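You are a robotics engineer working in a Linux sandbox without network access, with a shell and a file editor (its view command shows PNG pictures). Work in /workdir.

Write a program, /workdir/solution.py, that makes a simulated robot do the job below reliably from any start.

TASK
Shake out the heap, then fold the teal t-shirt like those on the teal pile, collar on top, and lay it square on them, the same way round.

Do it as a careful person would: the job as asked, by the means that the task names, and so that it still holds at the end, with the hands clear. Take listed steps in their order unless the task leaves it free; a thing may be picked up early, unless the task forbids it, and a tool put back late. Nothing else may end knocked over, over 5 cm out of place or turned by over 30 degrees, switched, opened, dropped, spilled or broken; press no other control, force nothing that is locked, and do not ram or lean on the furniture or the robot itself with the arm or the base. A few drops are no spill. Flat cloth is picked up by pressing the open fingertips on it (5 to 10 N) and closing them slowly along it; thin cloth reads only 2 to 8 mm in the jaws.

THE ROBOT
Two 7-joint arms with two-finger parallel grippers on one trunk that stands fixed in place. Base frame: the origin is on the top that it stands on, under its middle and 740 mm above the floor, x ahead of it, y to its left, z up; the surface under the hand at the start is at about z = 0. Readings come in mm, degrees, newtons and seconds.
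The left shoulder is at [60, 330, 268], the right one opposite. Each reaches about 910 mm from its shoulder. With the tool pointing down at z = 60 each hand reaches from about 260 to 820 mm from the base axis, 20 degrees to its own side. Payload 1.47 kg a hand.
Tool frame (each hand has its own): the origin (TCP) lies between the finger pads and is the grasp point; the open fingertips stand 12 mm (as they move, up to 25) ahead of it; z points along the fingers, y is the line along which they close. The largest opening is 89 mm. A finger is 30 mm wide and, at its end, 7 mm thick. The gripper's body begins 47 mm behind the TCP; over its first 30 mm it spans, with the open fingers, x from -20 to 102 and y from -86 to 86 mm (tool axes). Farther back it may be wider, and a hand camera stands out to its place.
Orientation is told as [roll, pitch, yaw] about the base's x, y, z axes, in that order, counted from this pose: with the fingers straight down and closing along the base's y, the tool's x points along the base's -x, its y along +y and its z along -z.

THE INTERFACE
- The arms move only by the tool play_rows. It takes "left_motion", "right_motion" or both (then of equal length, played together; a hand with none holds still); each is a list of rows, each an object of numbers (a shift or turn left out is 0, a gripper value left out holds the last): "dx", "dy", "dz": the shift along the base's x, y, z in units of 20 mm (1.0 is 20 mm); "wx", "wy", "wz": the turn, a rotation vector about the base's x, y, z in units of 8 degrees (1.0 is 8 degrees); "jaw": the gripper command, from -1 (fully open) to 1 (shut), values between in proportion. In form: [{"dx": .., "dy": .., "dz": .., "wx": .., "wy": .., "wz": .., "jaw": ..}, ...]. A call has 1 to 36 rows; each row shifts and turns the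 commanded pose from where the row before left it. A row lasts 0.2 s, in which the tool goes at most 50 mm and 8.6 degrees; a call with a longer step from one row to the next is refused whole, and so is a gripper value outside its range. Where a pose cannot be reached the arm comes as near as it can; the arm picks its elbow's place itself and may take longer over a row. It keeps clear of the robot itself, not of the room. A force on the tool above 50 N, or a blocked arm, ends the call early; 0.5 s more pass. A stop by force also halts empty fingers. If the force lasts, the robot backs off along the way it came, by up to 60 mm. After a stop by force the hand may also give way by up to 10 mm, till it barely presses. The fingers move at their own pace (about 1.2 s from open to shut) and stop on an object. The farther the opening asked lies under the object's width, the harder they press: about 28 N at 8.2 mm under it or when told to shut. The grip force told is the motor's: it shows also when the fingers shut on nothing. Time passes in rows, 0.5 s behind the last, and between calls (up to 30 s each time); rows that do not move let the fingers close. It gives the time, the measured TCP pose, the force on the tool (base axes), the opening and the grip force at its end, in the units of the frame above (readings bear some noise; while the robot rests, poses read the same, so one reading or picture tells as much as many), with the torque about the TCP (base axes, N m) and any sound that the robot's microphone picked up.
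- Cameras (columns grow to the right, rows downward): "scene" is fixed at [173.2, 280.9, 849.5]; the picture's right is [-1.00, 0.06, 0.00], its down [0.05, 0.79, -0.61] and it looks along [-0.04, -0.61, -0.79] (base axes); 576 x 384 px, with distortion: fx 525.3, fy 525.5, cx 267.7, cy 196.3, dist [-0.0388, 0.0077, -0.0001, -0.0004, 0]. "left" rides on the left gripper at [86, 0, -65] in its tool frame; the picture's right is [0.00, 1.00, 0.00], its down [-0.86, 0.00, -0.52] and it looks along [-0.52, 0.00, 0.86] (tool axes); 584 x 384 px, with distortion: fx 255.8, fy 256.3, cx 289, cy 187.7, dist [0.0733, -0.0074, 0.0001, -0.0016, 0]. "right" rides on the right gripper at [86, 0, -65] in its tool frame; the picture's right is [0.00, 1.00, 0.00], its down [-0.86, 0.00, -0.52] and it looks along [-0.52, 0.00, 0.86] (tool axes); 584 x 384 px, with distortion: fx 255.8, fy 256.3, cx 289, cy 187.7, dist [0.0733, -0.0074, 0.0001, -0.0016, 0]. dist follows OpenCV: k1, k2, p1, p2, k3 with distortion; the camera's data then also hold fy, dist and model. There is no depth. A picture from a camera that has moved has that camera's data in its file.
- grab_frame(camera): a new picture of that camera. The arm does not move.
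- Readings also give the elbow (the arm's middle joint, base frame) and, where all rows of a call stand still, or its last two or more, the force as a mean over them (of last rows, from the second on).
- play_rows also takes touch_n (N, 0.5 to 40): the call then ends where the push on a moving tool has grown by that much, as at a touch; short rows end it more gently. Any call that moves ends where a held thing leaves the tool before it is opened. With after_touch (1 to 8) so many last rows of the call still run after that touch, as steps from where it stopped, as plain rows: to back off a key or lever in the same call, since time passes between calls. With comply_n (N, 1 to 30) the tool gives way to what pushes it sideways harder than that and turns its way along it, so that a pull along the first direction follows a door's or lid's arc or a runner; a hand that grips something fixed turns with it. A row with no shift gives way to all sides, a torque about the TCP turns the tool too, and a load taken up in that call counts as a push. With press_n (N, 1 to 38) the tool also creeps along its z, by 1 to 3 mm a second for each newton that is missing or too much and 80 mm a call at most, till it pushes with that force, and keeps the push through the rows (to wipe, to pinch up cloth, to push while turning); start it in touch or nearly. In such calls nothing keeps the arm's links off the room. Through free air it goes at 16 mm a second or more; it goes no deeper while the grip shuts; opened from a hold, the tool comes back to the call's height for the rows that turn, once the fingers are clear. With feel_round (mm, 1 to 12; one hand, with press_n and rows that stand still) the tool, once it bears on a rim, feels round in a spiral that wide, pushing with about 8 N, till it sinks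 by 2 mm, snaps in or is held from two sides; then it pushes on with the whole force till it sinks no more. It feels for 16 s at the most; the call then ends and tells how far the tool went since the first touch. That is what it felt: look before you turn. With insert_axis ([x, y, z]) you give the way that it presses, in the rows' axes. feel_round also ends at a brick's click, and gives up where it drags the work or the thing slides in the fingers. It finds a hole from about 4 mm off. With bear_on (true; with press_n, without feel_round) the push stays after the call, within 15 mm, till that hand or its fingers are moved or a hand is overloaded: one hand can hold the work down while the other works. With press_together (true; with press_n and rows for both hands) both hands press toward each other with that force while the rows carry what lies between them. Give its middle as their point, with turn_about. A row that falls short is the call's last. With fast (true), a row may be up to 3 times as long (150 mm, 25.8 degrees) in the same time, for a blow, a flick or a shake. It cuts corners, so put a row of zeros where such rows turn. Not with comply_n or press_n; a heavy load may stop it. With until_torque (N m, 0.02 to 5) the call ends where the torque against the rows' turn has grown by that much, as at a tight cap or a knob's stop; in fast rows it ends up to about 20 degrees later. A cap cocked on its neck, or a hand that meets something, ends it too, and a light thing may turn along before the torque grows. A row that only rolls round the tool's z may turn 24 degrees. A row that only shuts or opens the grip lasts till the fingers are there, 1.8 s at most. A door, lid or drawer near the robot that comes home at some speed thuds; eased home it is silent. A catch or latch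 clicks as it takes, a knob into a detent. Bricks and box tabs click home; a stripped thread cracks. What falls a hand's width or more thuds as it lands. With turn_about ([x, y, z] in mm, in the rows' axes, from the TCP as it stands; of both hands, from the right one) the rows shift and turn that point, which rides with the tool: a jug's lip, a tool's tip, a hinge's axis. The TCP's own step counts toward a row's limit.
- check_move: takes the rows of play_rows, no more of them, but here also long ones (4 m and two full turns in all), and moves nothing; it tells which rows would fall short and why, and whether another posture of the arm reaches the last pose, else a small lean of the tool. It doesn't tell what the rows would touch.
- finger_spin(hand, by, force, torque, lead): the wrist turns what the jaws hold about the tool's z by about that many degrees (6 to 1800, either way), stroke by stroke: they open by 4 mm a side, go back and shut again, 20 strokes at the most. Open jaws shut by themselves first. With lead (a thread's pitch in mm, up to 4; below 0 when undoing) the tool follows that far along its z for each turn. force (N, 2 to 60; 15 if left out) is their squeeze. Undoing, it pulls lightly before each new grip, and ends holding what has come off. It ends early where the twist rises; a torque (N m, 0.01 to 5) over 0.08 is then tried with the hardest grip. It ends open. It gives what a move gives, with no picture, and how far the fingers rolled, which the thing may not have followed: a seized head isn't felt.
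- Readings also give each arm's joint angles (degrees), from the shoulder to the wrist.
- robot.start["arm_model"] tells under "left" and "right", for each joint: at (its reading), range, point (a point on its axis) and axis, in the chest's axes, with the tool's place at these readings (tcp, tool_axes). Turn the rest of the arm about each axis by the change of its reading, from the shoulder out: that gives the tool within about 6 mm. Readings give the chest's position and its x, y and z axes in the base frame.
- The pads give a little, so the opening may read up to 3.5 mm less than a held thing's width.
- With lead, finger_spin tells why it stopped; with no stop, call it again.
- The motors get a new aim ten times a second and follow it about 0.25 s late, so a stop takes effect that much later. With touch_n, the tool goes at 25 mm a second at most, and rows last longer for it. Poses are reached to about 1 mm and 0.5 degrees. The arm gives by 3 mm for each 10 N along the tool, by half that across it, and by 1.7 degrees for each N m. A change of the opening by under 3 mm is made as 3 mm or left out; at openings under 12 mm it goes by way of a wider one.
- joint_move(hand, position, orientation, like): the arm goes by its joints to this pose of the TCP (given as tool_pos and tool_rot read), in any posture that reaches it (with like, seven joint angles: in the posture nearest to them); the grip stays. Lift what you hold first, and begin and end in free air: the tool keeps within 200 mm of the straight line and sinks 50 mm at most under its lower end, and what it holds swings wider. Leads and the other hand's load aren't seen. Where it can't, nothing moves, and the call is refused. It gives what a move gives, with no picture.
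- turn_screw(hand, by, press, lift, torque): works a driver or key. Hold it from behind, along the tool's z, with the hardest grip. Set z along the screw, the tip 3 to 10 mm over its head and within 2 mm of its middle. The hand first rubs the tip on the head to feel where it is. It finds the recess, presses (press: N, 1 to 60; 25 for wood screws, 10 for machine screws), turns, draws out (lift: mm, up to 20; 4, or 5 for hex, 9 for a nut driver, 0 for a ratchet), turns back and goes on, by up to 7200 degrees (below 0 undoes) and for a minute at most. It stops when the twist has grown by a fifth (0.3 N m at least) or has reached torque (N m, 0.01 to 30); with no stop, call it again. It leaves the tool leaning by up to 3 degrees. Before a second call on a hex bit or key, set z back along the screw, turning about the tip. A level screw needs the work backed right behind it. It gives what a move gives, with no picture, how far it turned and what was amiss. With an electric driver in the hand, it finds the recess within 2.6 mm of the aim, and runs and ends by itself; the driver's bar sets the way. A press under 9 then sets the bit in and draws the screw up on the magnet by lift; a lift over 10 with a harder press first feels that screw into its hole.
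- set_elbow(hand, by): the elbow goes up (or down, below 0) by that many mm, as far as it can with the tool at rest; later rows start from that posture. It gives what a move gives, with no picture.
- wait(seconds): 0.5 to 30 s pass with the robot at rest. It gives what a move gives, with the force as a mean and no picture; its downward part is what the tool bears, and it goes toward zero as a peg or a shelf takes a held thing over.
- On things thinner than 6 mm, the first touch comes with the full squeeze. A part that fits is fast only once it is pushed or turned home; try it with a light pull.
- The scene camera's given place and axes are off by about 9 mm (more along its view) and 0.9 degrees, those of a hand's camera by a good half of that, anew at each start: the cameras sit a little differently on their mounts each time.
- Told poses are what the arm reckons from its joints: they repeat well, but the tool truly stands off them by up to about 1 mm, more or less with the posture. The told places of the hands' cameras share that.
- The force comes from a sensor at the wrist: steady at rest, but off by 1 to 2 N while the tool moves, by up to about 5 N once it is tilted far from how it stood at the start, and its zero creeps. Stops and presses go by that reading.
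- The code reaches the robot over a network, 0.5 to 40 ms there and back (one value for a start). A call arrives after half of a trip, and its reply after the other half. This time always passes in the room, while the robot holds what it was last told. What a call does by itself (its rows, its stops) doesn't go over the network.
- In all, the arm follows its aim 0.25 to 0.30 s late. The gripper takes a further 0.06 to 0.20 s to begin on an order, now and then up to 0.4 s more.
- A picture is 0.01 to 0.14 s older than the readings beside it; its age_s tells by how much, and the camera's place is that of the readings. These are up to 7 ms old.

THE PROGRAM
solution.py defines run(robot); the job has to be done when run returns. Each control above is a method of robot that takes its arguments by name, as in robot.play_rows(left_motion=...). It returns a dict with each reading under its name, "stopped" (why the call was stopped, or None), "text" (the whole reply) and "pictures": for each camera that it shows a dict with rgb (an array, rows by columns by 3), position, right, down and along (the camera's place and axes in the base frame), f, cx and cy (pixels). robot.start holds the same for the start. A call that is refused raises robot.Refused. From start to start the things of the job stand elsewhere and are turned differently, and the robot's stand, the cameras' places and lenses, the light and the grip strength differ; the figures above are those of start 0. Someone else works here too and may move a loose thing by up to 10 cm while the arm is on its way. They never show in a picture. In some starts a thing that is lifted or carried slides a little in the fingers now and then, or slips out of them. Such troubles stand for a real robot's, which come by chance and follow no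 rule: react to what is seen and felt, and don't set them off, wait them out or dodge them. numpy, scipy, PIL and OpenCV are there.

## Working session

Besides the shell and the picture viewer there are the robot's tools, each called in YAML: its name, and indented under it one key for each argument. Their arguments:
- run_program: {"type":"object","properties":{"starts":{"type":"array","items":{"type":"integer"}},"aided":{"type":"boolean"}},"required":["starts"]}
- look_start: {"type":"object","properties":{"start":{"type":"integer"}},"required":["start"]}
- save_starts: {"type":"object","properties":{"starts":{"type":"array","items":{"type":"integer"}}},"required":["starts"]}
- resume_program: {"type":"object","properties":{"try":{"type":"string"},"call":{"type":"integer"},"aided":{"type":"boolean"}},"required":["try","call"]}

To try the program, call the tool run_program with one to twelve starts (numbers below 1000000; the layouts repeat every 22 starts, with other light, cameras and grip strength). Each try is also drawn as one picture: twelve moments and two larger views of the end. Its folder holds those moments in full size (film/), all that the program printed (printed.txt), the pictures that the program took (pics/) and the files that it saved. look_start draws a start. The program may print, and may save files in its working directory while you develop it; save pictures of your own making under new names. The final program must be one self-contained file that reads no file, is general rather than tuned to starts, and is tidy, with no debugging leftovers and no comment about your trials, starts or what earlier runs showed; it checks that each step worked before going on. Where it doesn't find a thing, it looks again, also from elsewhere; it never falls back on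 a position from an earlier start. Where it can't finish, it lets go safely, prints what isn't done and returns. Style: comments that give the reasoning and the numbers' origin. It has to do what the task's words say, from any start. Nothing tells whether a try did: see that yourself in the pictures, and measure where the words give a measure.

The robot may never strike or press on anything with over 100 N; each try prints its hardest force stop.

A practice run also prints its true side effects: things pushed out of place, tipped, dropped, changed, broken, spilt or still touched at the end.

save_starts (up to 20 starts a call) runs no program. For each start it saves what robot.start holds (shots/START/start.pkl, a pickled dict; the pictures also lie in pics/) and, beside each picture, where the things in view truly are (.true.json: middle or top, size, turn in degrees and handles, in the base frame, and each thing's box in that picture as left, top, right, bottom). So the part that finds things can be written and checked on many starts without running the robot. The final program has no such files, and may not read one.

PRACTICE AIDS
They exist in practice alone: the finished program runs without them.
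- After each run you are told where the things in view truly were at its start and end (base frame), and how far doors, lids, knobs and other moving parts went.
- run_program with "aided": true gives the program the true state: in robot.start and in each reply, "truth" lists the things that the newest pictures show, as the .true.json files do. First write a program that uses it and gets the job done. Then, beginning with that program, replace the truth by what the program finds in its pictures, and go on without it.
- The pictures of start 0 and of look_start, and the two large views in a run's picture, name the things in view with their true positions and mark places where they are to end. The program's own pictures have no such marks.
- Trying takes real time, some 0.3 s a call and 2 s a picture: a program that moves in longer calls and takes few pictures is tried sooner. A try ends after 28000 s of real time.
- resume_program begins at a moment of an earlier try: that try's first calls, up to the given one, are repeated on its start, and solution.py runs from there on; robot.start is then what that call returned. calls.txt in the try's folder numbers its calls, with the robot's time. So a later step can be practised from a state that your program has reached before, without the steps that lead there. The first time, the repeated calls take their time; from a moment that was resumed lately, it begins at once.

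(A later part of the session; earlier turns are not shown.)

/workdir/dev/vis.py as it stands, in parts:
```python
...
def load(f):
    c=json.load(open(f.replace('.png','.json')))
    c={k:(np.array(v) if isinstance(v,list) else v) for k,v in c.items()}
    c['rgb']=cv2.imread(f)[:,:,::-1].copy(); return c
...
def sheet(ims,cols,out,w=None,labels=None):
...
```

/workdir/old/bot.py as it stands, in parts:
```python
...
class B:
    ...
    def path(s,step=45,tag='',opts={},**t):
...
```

View /workdir/pics/b.png

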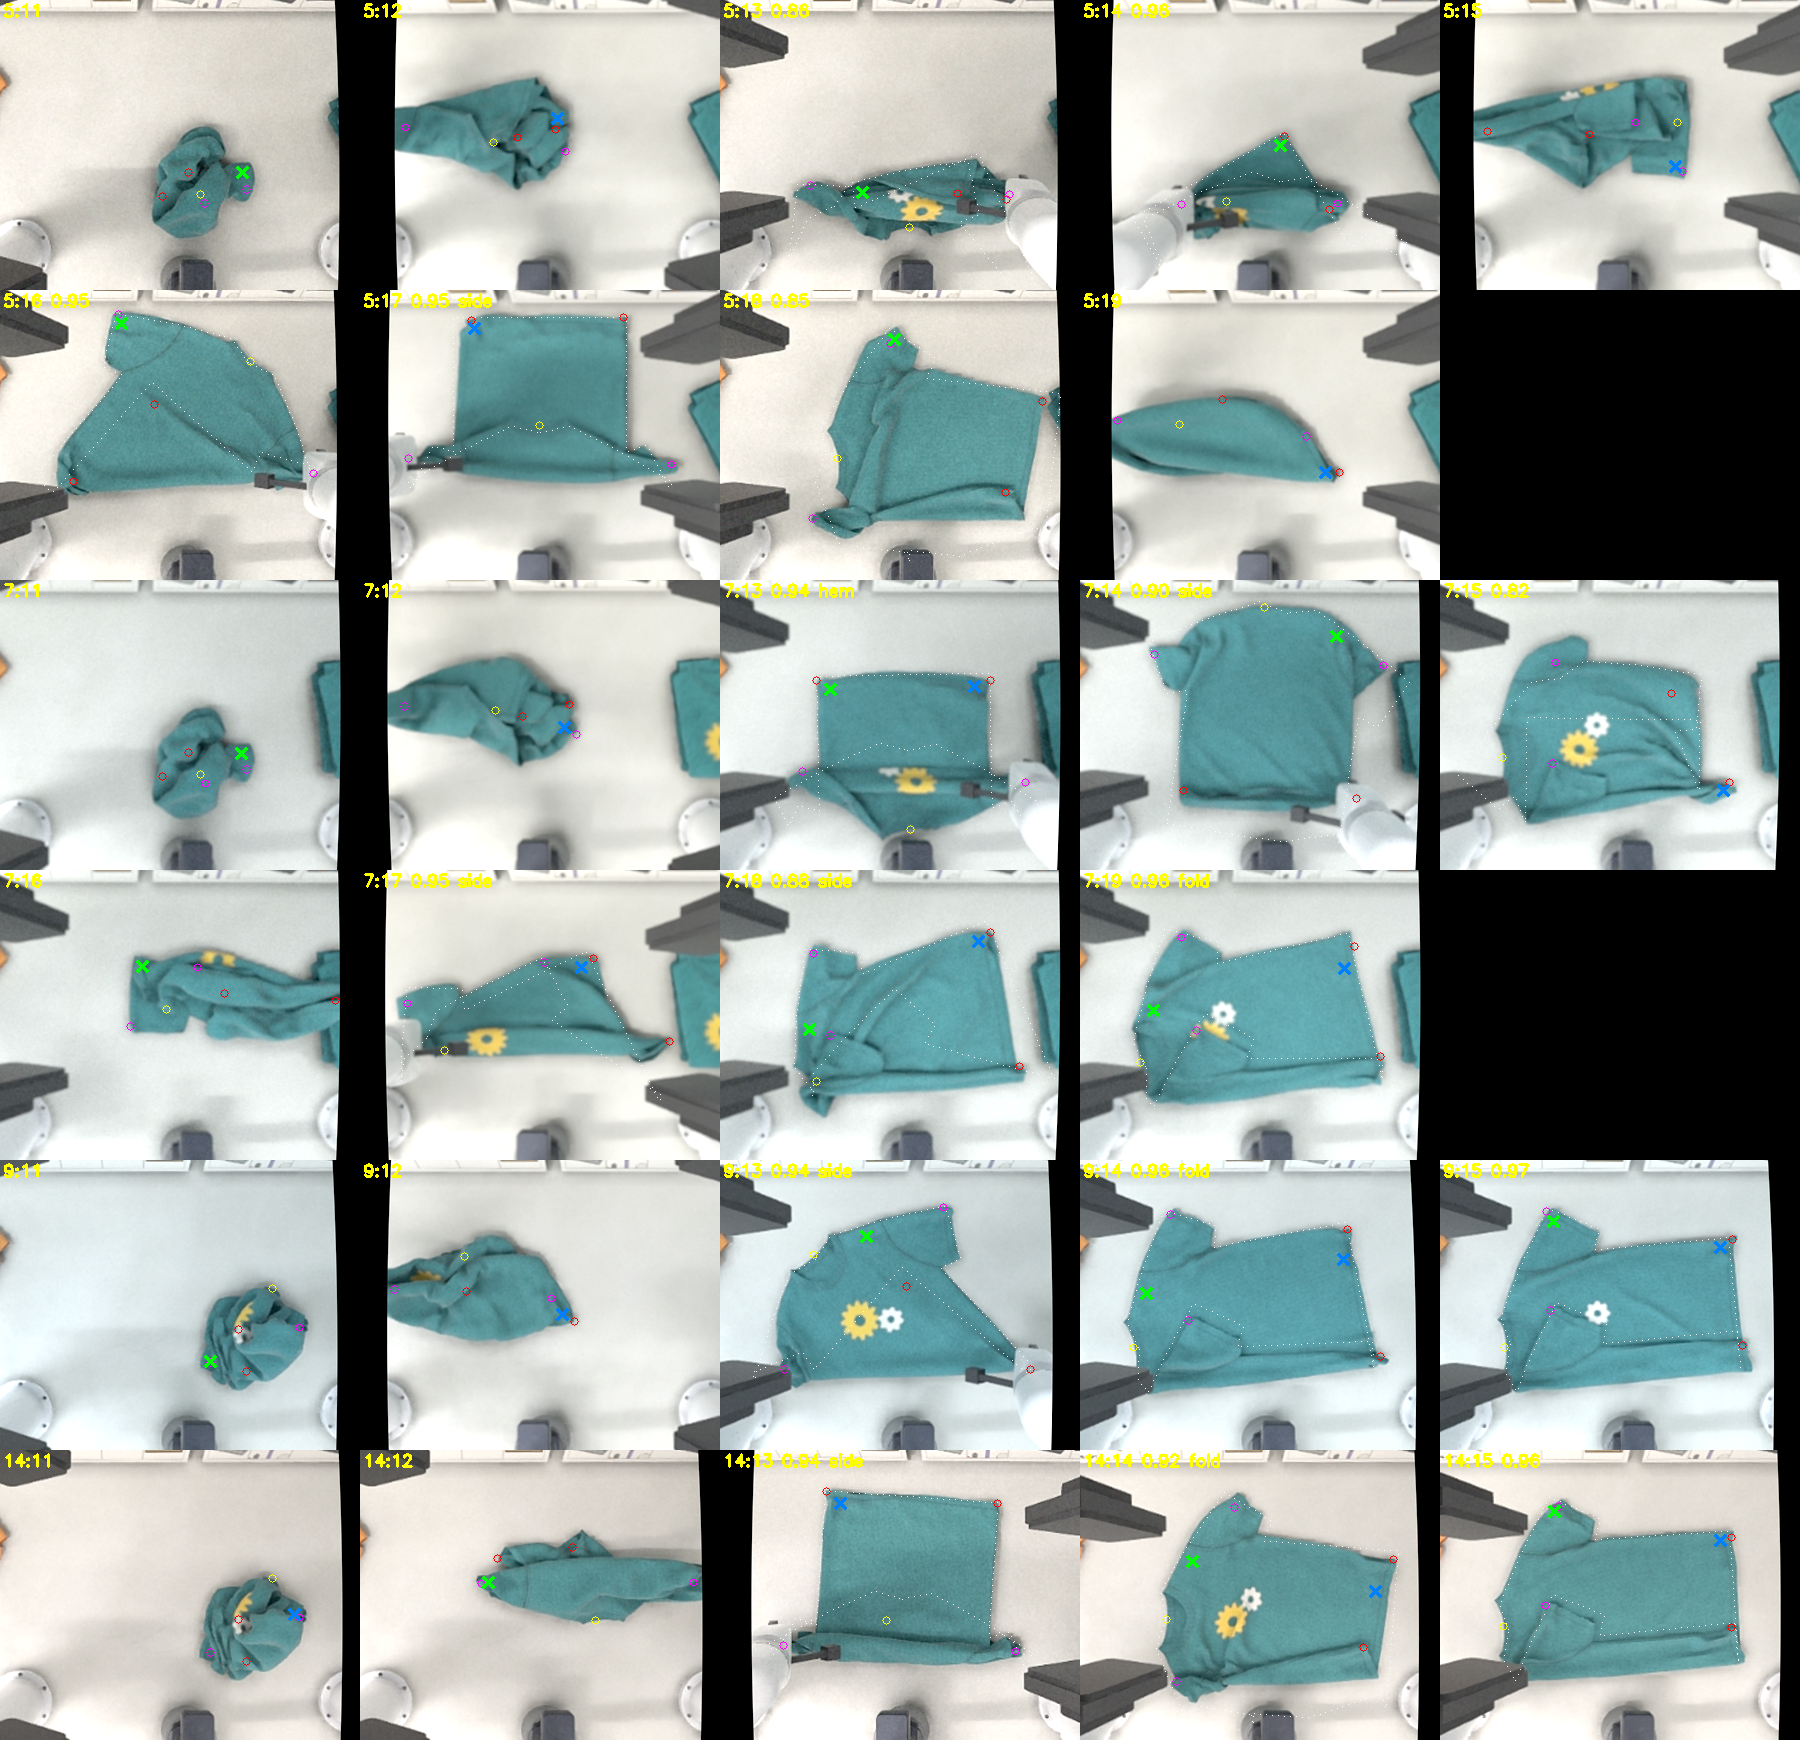

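View /workdir/pics/a.png

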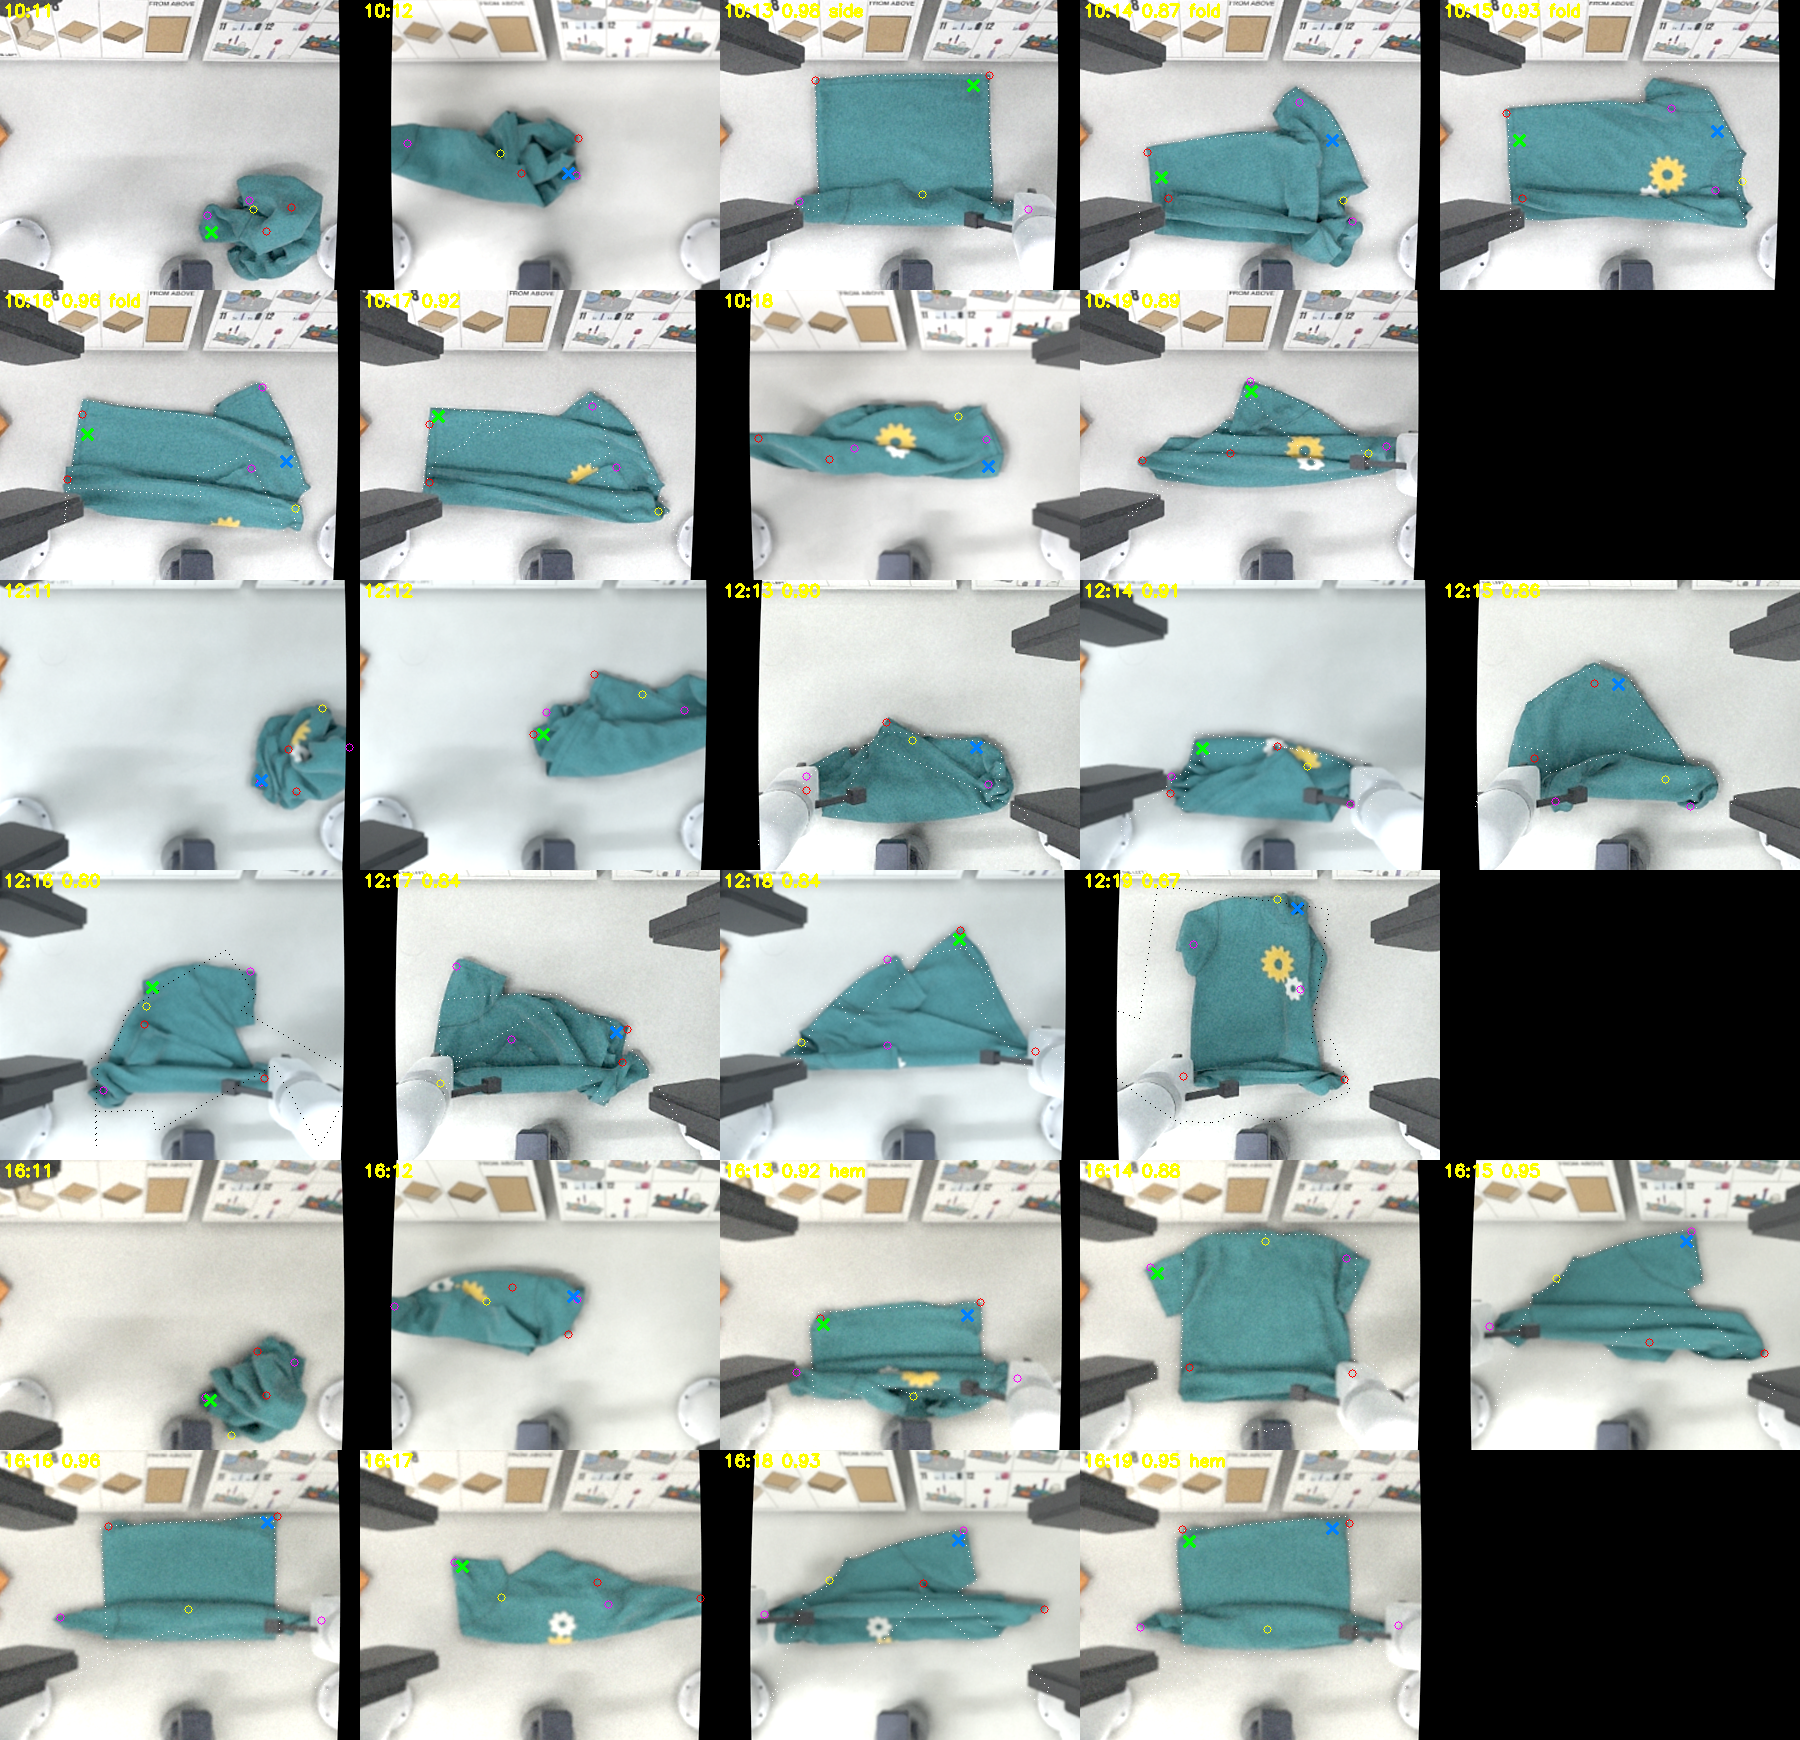

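```bash
cd /workdir; sed -n '/^look 15/,$p' runs/013_start9/log.txt | grep -v '^     [lr] ' | cut -c1-220 | head -60; sed -n '/^look 15/,$p' runs/013_start14/log.txt | grep '^#' | cut -c1-260 | head -20; python - <<'E'
import sys,pickle,cv2
sys.path.insert(0,'/workdir/dev'); import vis
ims=[pickle.load(open(f'/workdir/runs/013_start9/v{k:03d}.pkl','rb'))[0]['rgb'][:,:,::-1].copy() for k in range(15,21)]
vis.sheet(ims,3,'/workdir/pics/a.png')
E
```

```text
look 15 c81 [[189, -234, 8], [401, -215, 6], [458, 157, 6], [260, 150, 9]] neck [186.0, 241.0, 2.0] 0.73
# lie area 131 print 0.0 [179.8  94.2 115.4  19.9   5.4] 0.967 [[85, 13], [80, 468]]
# first fold? [[85.06091413718906, 13.879591938824694], [80.70930571645863, 468.0]] 0.0 True
# spot [-157.  444.] [ 385.  -189.9] [-1.3 -4.7] 1.0
# spot [-240.  124.] [437.9 143.6] [-2.1  2.6] 1.0
# pinch {'right': <[ 385. -190.   31.] -85 [ 0. -0.]>, 'left': <[438. 144.  31.] 5 [0. 0.]>}
[1050|174.7|c83] play 15 {}
[1077|177.8|c84] play 4 {'press_n': 5}
[1110|181.6|c85] play 16 {}
[1126|183.3|c86] play 1 {}
[1139|186.9|c88] play 15 {}
look 16 c89 [[209, -237, 8], [300, -225, 24], [230, 135, 17], [265, 147, 5]] neck [190.0, 235.0, 2.0] 0.48
# strip <[215.  -5.] 98.2 [469. 180.] 0.99 7>
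# pinch {'right': <[ 179. -227.   34.] 8 [-12.  -2.]>, 'left': <[ 313. -207.   34.] 188 [-12.  -2.]>}
[1145|191.2|c91] play 17 {}
[1170|193.9|c92] play 4 {'press_n': 5}
[1237|200.2|c93] play 28 {}
[1257|201.9|c94] play 1 {}
[1275|206.5|c96] play 16 {}
look 17 c97 [[148, 249, 11], [241, 244, 9], [224, 105, 13], [261, 114, 5]] neck [187.0, 201.0, 2.0] 0.25
# packet <[196. 116.] 91.8 [238. 187.] 0.99 5>
# can: hands too near
# pinch {'right': <[194. 205.  34.] 2 [12.  0.]>}
[1290|211.1|c99] play 15 {}
[1330|215.1|c100] play 4 {'press_n': 5}
[1415|222.8|c101] play 36 {}
[1449|226.6|c102] play 16 {}
look 18 c103 [[96, -512, 181], [79, -436, 163], [296, -361, 17], [300, -392, 12]] neck [297.0, -284.0, 2.0] 0.23
look 19 c104 [[99, -511, 180], [78, -438, 163], [296, -361, 18], [300, -392, 12]] neck [297.0, -284.0, 2.0] 0.23
[1490|231.0|c105] play 19 {}
[1503|232.4|c106] play 1 {}
[1517|234.9|c107] play 6 {}
[1521|240.8|c108] play 27 {}
look 20 c109 [[275, -621, 47], [242, -442, 90], [296, -358, 19], [301, -391, 12]] neck [293.0, -284.0, 2.0] 0.29
# result [<[ 276. -452.] -10.3 [210. 307.] 0.79 14>] <[ 265. -508.] -9.2 [221. 197.] 0.99 4>
[1527|246.7|c111] play 26 {}
look 21 c112 [[275, -621, 47], [242, -442, 90], [296, -358, 19], [301, -391, 12]] neck [293.0, -284.0, 2.0] 0.29
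[1532|249.2|c113] play 9 {}
[1543|252.3|c114] play 1 {}
[1565|256.3|c115] play 17 {}
[1571|258.2|c116] play 1 {}
[1574|259.4|c117] play 3 {}
[1576|262.1|c118] play 10 {}
look 22 c119 [[275, -621, 47], [242, -442, 90], [296, -358, 19], [301, -391, 12]] neck [293.0, -284.0, 2.0] 0.29
# towel back [434.7  -0. ] [451.3 -14. ]
# lie area 128 print 0.0 [179.   96.  113.3  23.8   4.7] 0.961 [[90, 16], [80, 468]]
# first fold? [[90.43899319240931, 16.539717062912132], [80.70930571645863, 468.0]] 0.0 True
# spot [-157.  444.] [ 380.3 -189.8] [-0.3 -3.3] 1.0
# spot [-240.  124.] [436.6 142.1] [-5.9  3.9] 0.68
# pinch {'right': <[ 380. -190.   31.] -86 [ 0. -0.]>, 'left': <[437. 142.  31.] 4 [0. 0.]>}
# strip <[207.   3.] 99.5 [458. 179.] 0.95 10>
# can: right hand would fall short: row 2, 3, 4, 5, 6, 10, 11 (row 2: joint 1, 7 at its end (1 is at the shoulder); short by 14.0 mm and 9.0 degrees; another
# can: left hand would fall short: row 5 (row 5: the arm would meet the other arm; short by 10.0 mm and 0.0 degrees; another posture of the arm reaches the l
# can: right hand would fall short: row 2, 3, 4, 5, 6, 10, 11 (row 2: joint 1, 7 at its end (1 is at the shoulder); short by 14.0 mm and 9.0 degrees; another
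# towel back [438.7  -3.8] [449.5 -12.3]
```

View /workdir/pics/a.png

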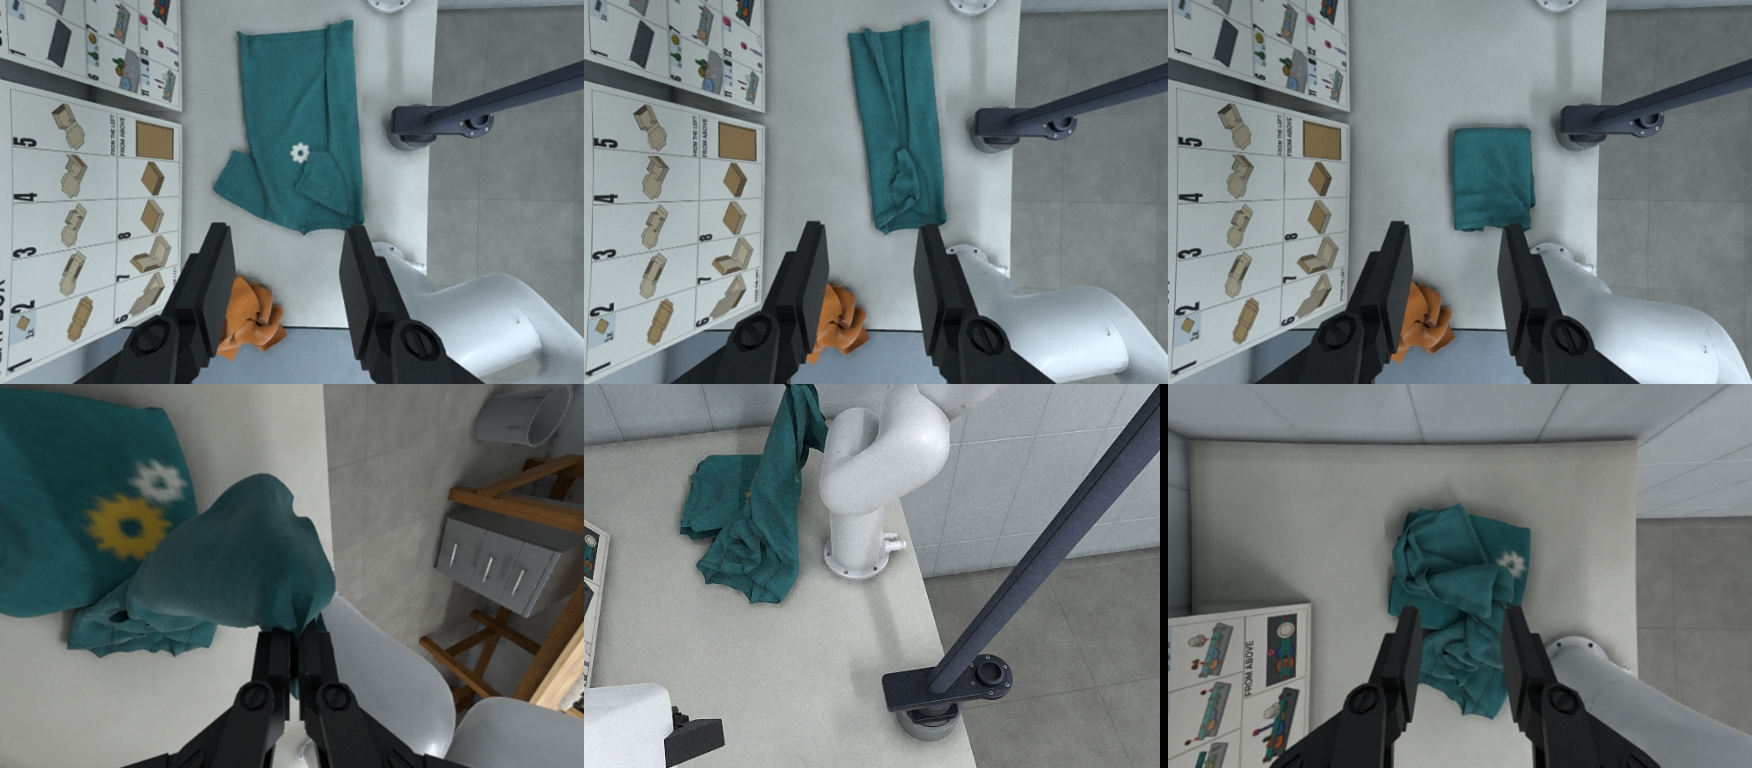

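```bash
cd /workdir; cp -r dev old/dev_013; cat > solution.py <<'E'
import time
def run(robot):
    t=time.time(); robot.wait(seconds=20); robot.wait(seconds=20); print(round(t%10000),round(time.time()%10000))
E
python - <<'E'
import pickle
for k in (15,16,17):
    print([t for t in pickle.load(open(f'/workdir/runs/013_start9/v{k:03d}.pkl','rb'))[1] if t['name']=='teal t-shirt'])
E
grep -n '^look' runs/013_start14/log.txt | cut -c1-30; head -3 runs/013_start14/calls.txt | cut -c1-200; python -c "
import pickle
s=pickle.load(open('/workdir/shots/14/start.pkl','rb'));print(s['arm_model']['right']['range'])"
```

```text
[{'name': 'teal t-shirt', 'centre': [245.0, 25.0, 5.0], 'corners': [[108.0, 224.0, 22.0], [141.0, -241.0, 13.0], [409.0, -213.0, 14.0], [458.0, 157.0, 6.0]], 'top_z': 29.0, 'own_corners': [[189.0, -234.0, 8.0], [401.0, -215.0, 6.0], [458.0, 157.0, 6.0], [260.0, 150.0, 9.0]], 'lies_open': 0.73, 'neck': [186.0, 241.0, 2.0]}]
[{'name': 'teal t-shirt', 'centre': [217.0, 18.0, 8.0], 'corners': [[110.0, 217.0, 21.0], [158.0, -247.0, 9.0], [345.0, -220.0, 2.0], [247.0, 254.0, 2.0]], 'top_z': 36.0, 'own_corners': [[209.0, -237.0, 8.0], [300.0, -225.0, 24.0], [230.0, 135.0, 17.0], [265.0, 147.0, 5.0]], 'lies_open': 0.48, 'neck': [190.0, 235.0, 2.0]}]
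[{'name': 'teal t-shirt', 'centre': [200.0, 102.0, 13.0], 'corners': [[109.0, 231.0, 31.0], [114.0, 2.0, 16.0], [291.0, 10.0, 12.0], [287.0, 240.0, 14.0]], 'top_z': 41.0, 'own_corners': [[148.0, 249.0, 11.0], [241.0, 244.0, 9.0], [224.0, 105.0, 13.0], [261.0, 114.0, 5.0]], 'lies_open': 0.25, 'neck': [187.0, 201.0, 2.0]}]
7:look 1 c3 [[137, -123, 3], [
11:look 2 c5 [[137, -123, 3], 
15:look 3 c7 [[137, -123, 3], 
19:look 4 c9 [[137, -123, 3], 
26:look 5 c12 [[137, -123, 3],
30:look 6 c14 [[137, -123, 3],
34:look 7 c16 [[137, -123, 3],
38:look 8 c18 [[137, -123, 3],
46:look 9 c21 [[137, -123, 3],
51:look 10 c23 [[137, -123, 3]
71:look 11 c31 [[137, -123, 3]
95:look 12 c42 [[343, 95, 2], 
127:look 13 c55 [[477, 158, 2]
166:look 14 c68 [[165, -197, 6
203:look 15 c81 [[386, -212, 2
224:look 16 c89 [[294, -214, 1
238:look 17 c98 [[294, -214, 1
257:look 18 c105 [[294, -214, 
1 7.5 s joint_move
2 8.9 s joint_move
3 8.9 s grab_frame
[[-175.0, 175.0], [-116.0, 118.0], [-175.0, 175.0], [-3.0, 181.0], [-175.0, 175.0], [-95.0, 178.0], [-175.0, 175.0]]
```

resume_program:
  try: "013_start14"
  call: 2
  aided: true

```text
start 14: the program ran to its end; ended at 50 s after 2 calls; force stops 0; side effects: none; picture: runs/014_start14/film.png
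truly, at the start (base frame, mm): teal t-shirt middle [210.0, -127.0, 36.0], its own corners (two of the hem, then the upper outer ends) [[137.0, -123.0, 3.0], [222.0, -106.0, 20.0], [226.0, -228.0, 1.0], [156.0, -50.0, 1.0]], the middle of its top edge [303.0, -175.0, 3.0], 17% lying open; folded teal t-shirt middle [243.0, -501.0, 31.0], turned -97.0 degrees; towel middle [437.0, -28.0, 27.0], its own corners [[377.0, -28.0, 1.0], [439.0, -98.0, 19.0], [374.0, -50.0, 50.0], [443.0, 95.0, 1.0]], 22% lying open; folded teal t-shirt middle [252.0, -504.0, 10.0], turned -100.0 degrees; winder leaflet middle [635.0, -243.0, 133.0], turned -90.0 degrees
truly, at the end (base frame, mm): teal t-shirt middle [210.0, -127.0, 36.0], its own corners (two of the hem, then the upper outer ends) [[137.0, -123.0, 3.0], [222.0, -106.0, 20.0], [226.0, -228.0, 1.0], [156.0, -50.0, 1.0]], the middle of its top edge [303.0, -175.0, 3.0], 17% lying open; folded teal t-shirt middle [243.0, -501.0, 31.0], turned -97.0 degrees; folded teal t-shirt middle [252.0, -504.0, 10.0], turned -100.0 degrees; box leaflet middle [635.0, 207.0, 133.0], turned -90.0 degrees; towel middle [437.0, -28.0, 27.0], its own corners [[377.0, -28.0, 1.0], [439.0, -98.0, 19.0], [374.0, -50.0, 50.0], [443.0, 95.0, 1.0]], 22% lying open
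9439 9483
```

resume_program:
  try: "013_start9"
  call: 2
  aided: true

```text
start 9: the program ran to its end; ended at 50 s after 2 calls; force stops 0; side effects: none; picture: runs/015_start9/film.png
truly, at the start (base frame, mm): teal t-shirt middle [210.0, -127.0, 36.0], its own corners (two of the hem, then the upper outer ends) [[137.0, -123.0, 3.0], [222.0, -106.0, 20.0], [226.0, -228.0, 1.0], [156.0, -50.0, 1.0]], the middle of its top edge [303.0, -175.0, 3.0], 17% lying open; towel middle [437.0, -28.0, 27.0], its own corners [[377.0, -28.0, 1.0], [439.0, -98.0, 19.0], [374.0, -50.0, 50.0], [443.0, 95.0, 1.0]], 22% lying open; folded teal t-shirt middle [266.0, -506.0, 31.0], turned -98.0 degrees; box leaflet middle [635.0, 207.0, 133.0], turned -90.0 degrees; winder leaflet middle [635.0, -243.0, 133.0], turned -90.0 degrees; folded teal t-shirt middle [275.0, -510.0, 10.0], turned -100.0 degrees
truly, at the end (base frame, mm): teal t-shirt middle [210.0, -127.0, 36.0], its own corners (two of the hem, then the upper outer ends) [[137.0, -123.0, 3.0], [222.0, -106.0, 20.0], [226.0, -228.0, 1.0], [156.0, -50.0, 1.0]], the middle of its top edge [303.0, -175.0, 3.0], 17% lying open; folded teal t-shirt middle [266.0, -506.0, 31.0], turned -98.0 degrees; folded teal t-shirt middle [275.0, -510.0, 10.0], turned -100.0 degrees; box leaflet middle [635.0, 207.0, 133.0], turned -90.0 degrees; towel middle [437.0, -28.0, 27.0], its own corners [[377.0, -28.0, 1.0], [439.0, -98.0, 19.0], [374.0, -50.0, 50.0], [443.0, 95.0, 1.0]], 22% lying open
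9554 9598
```

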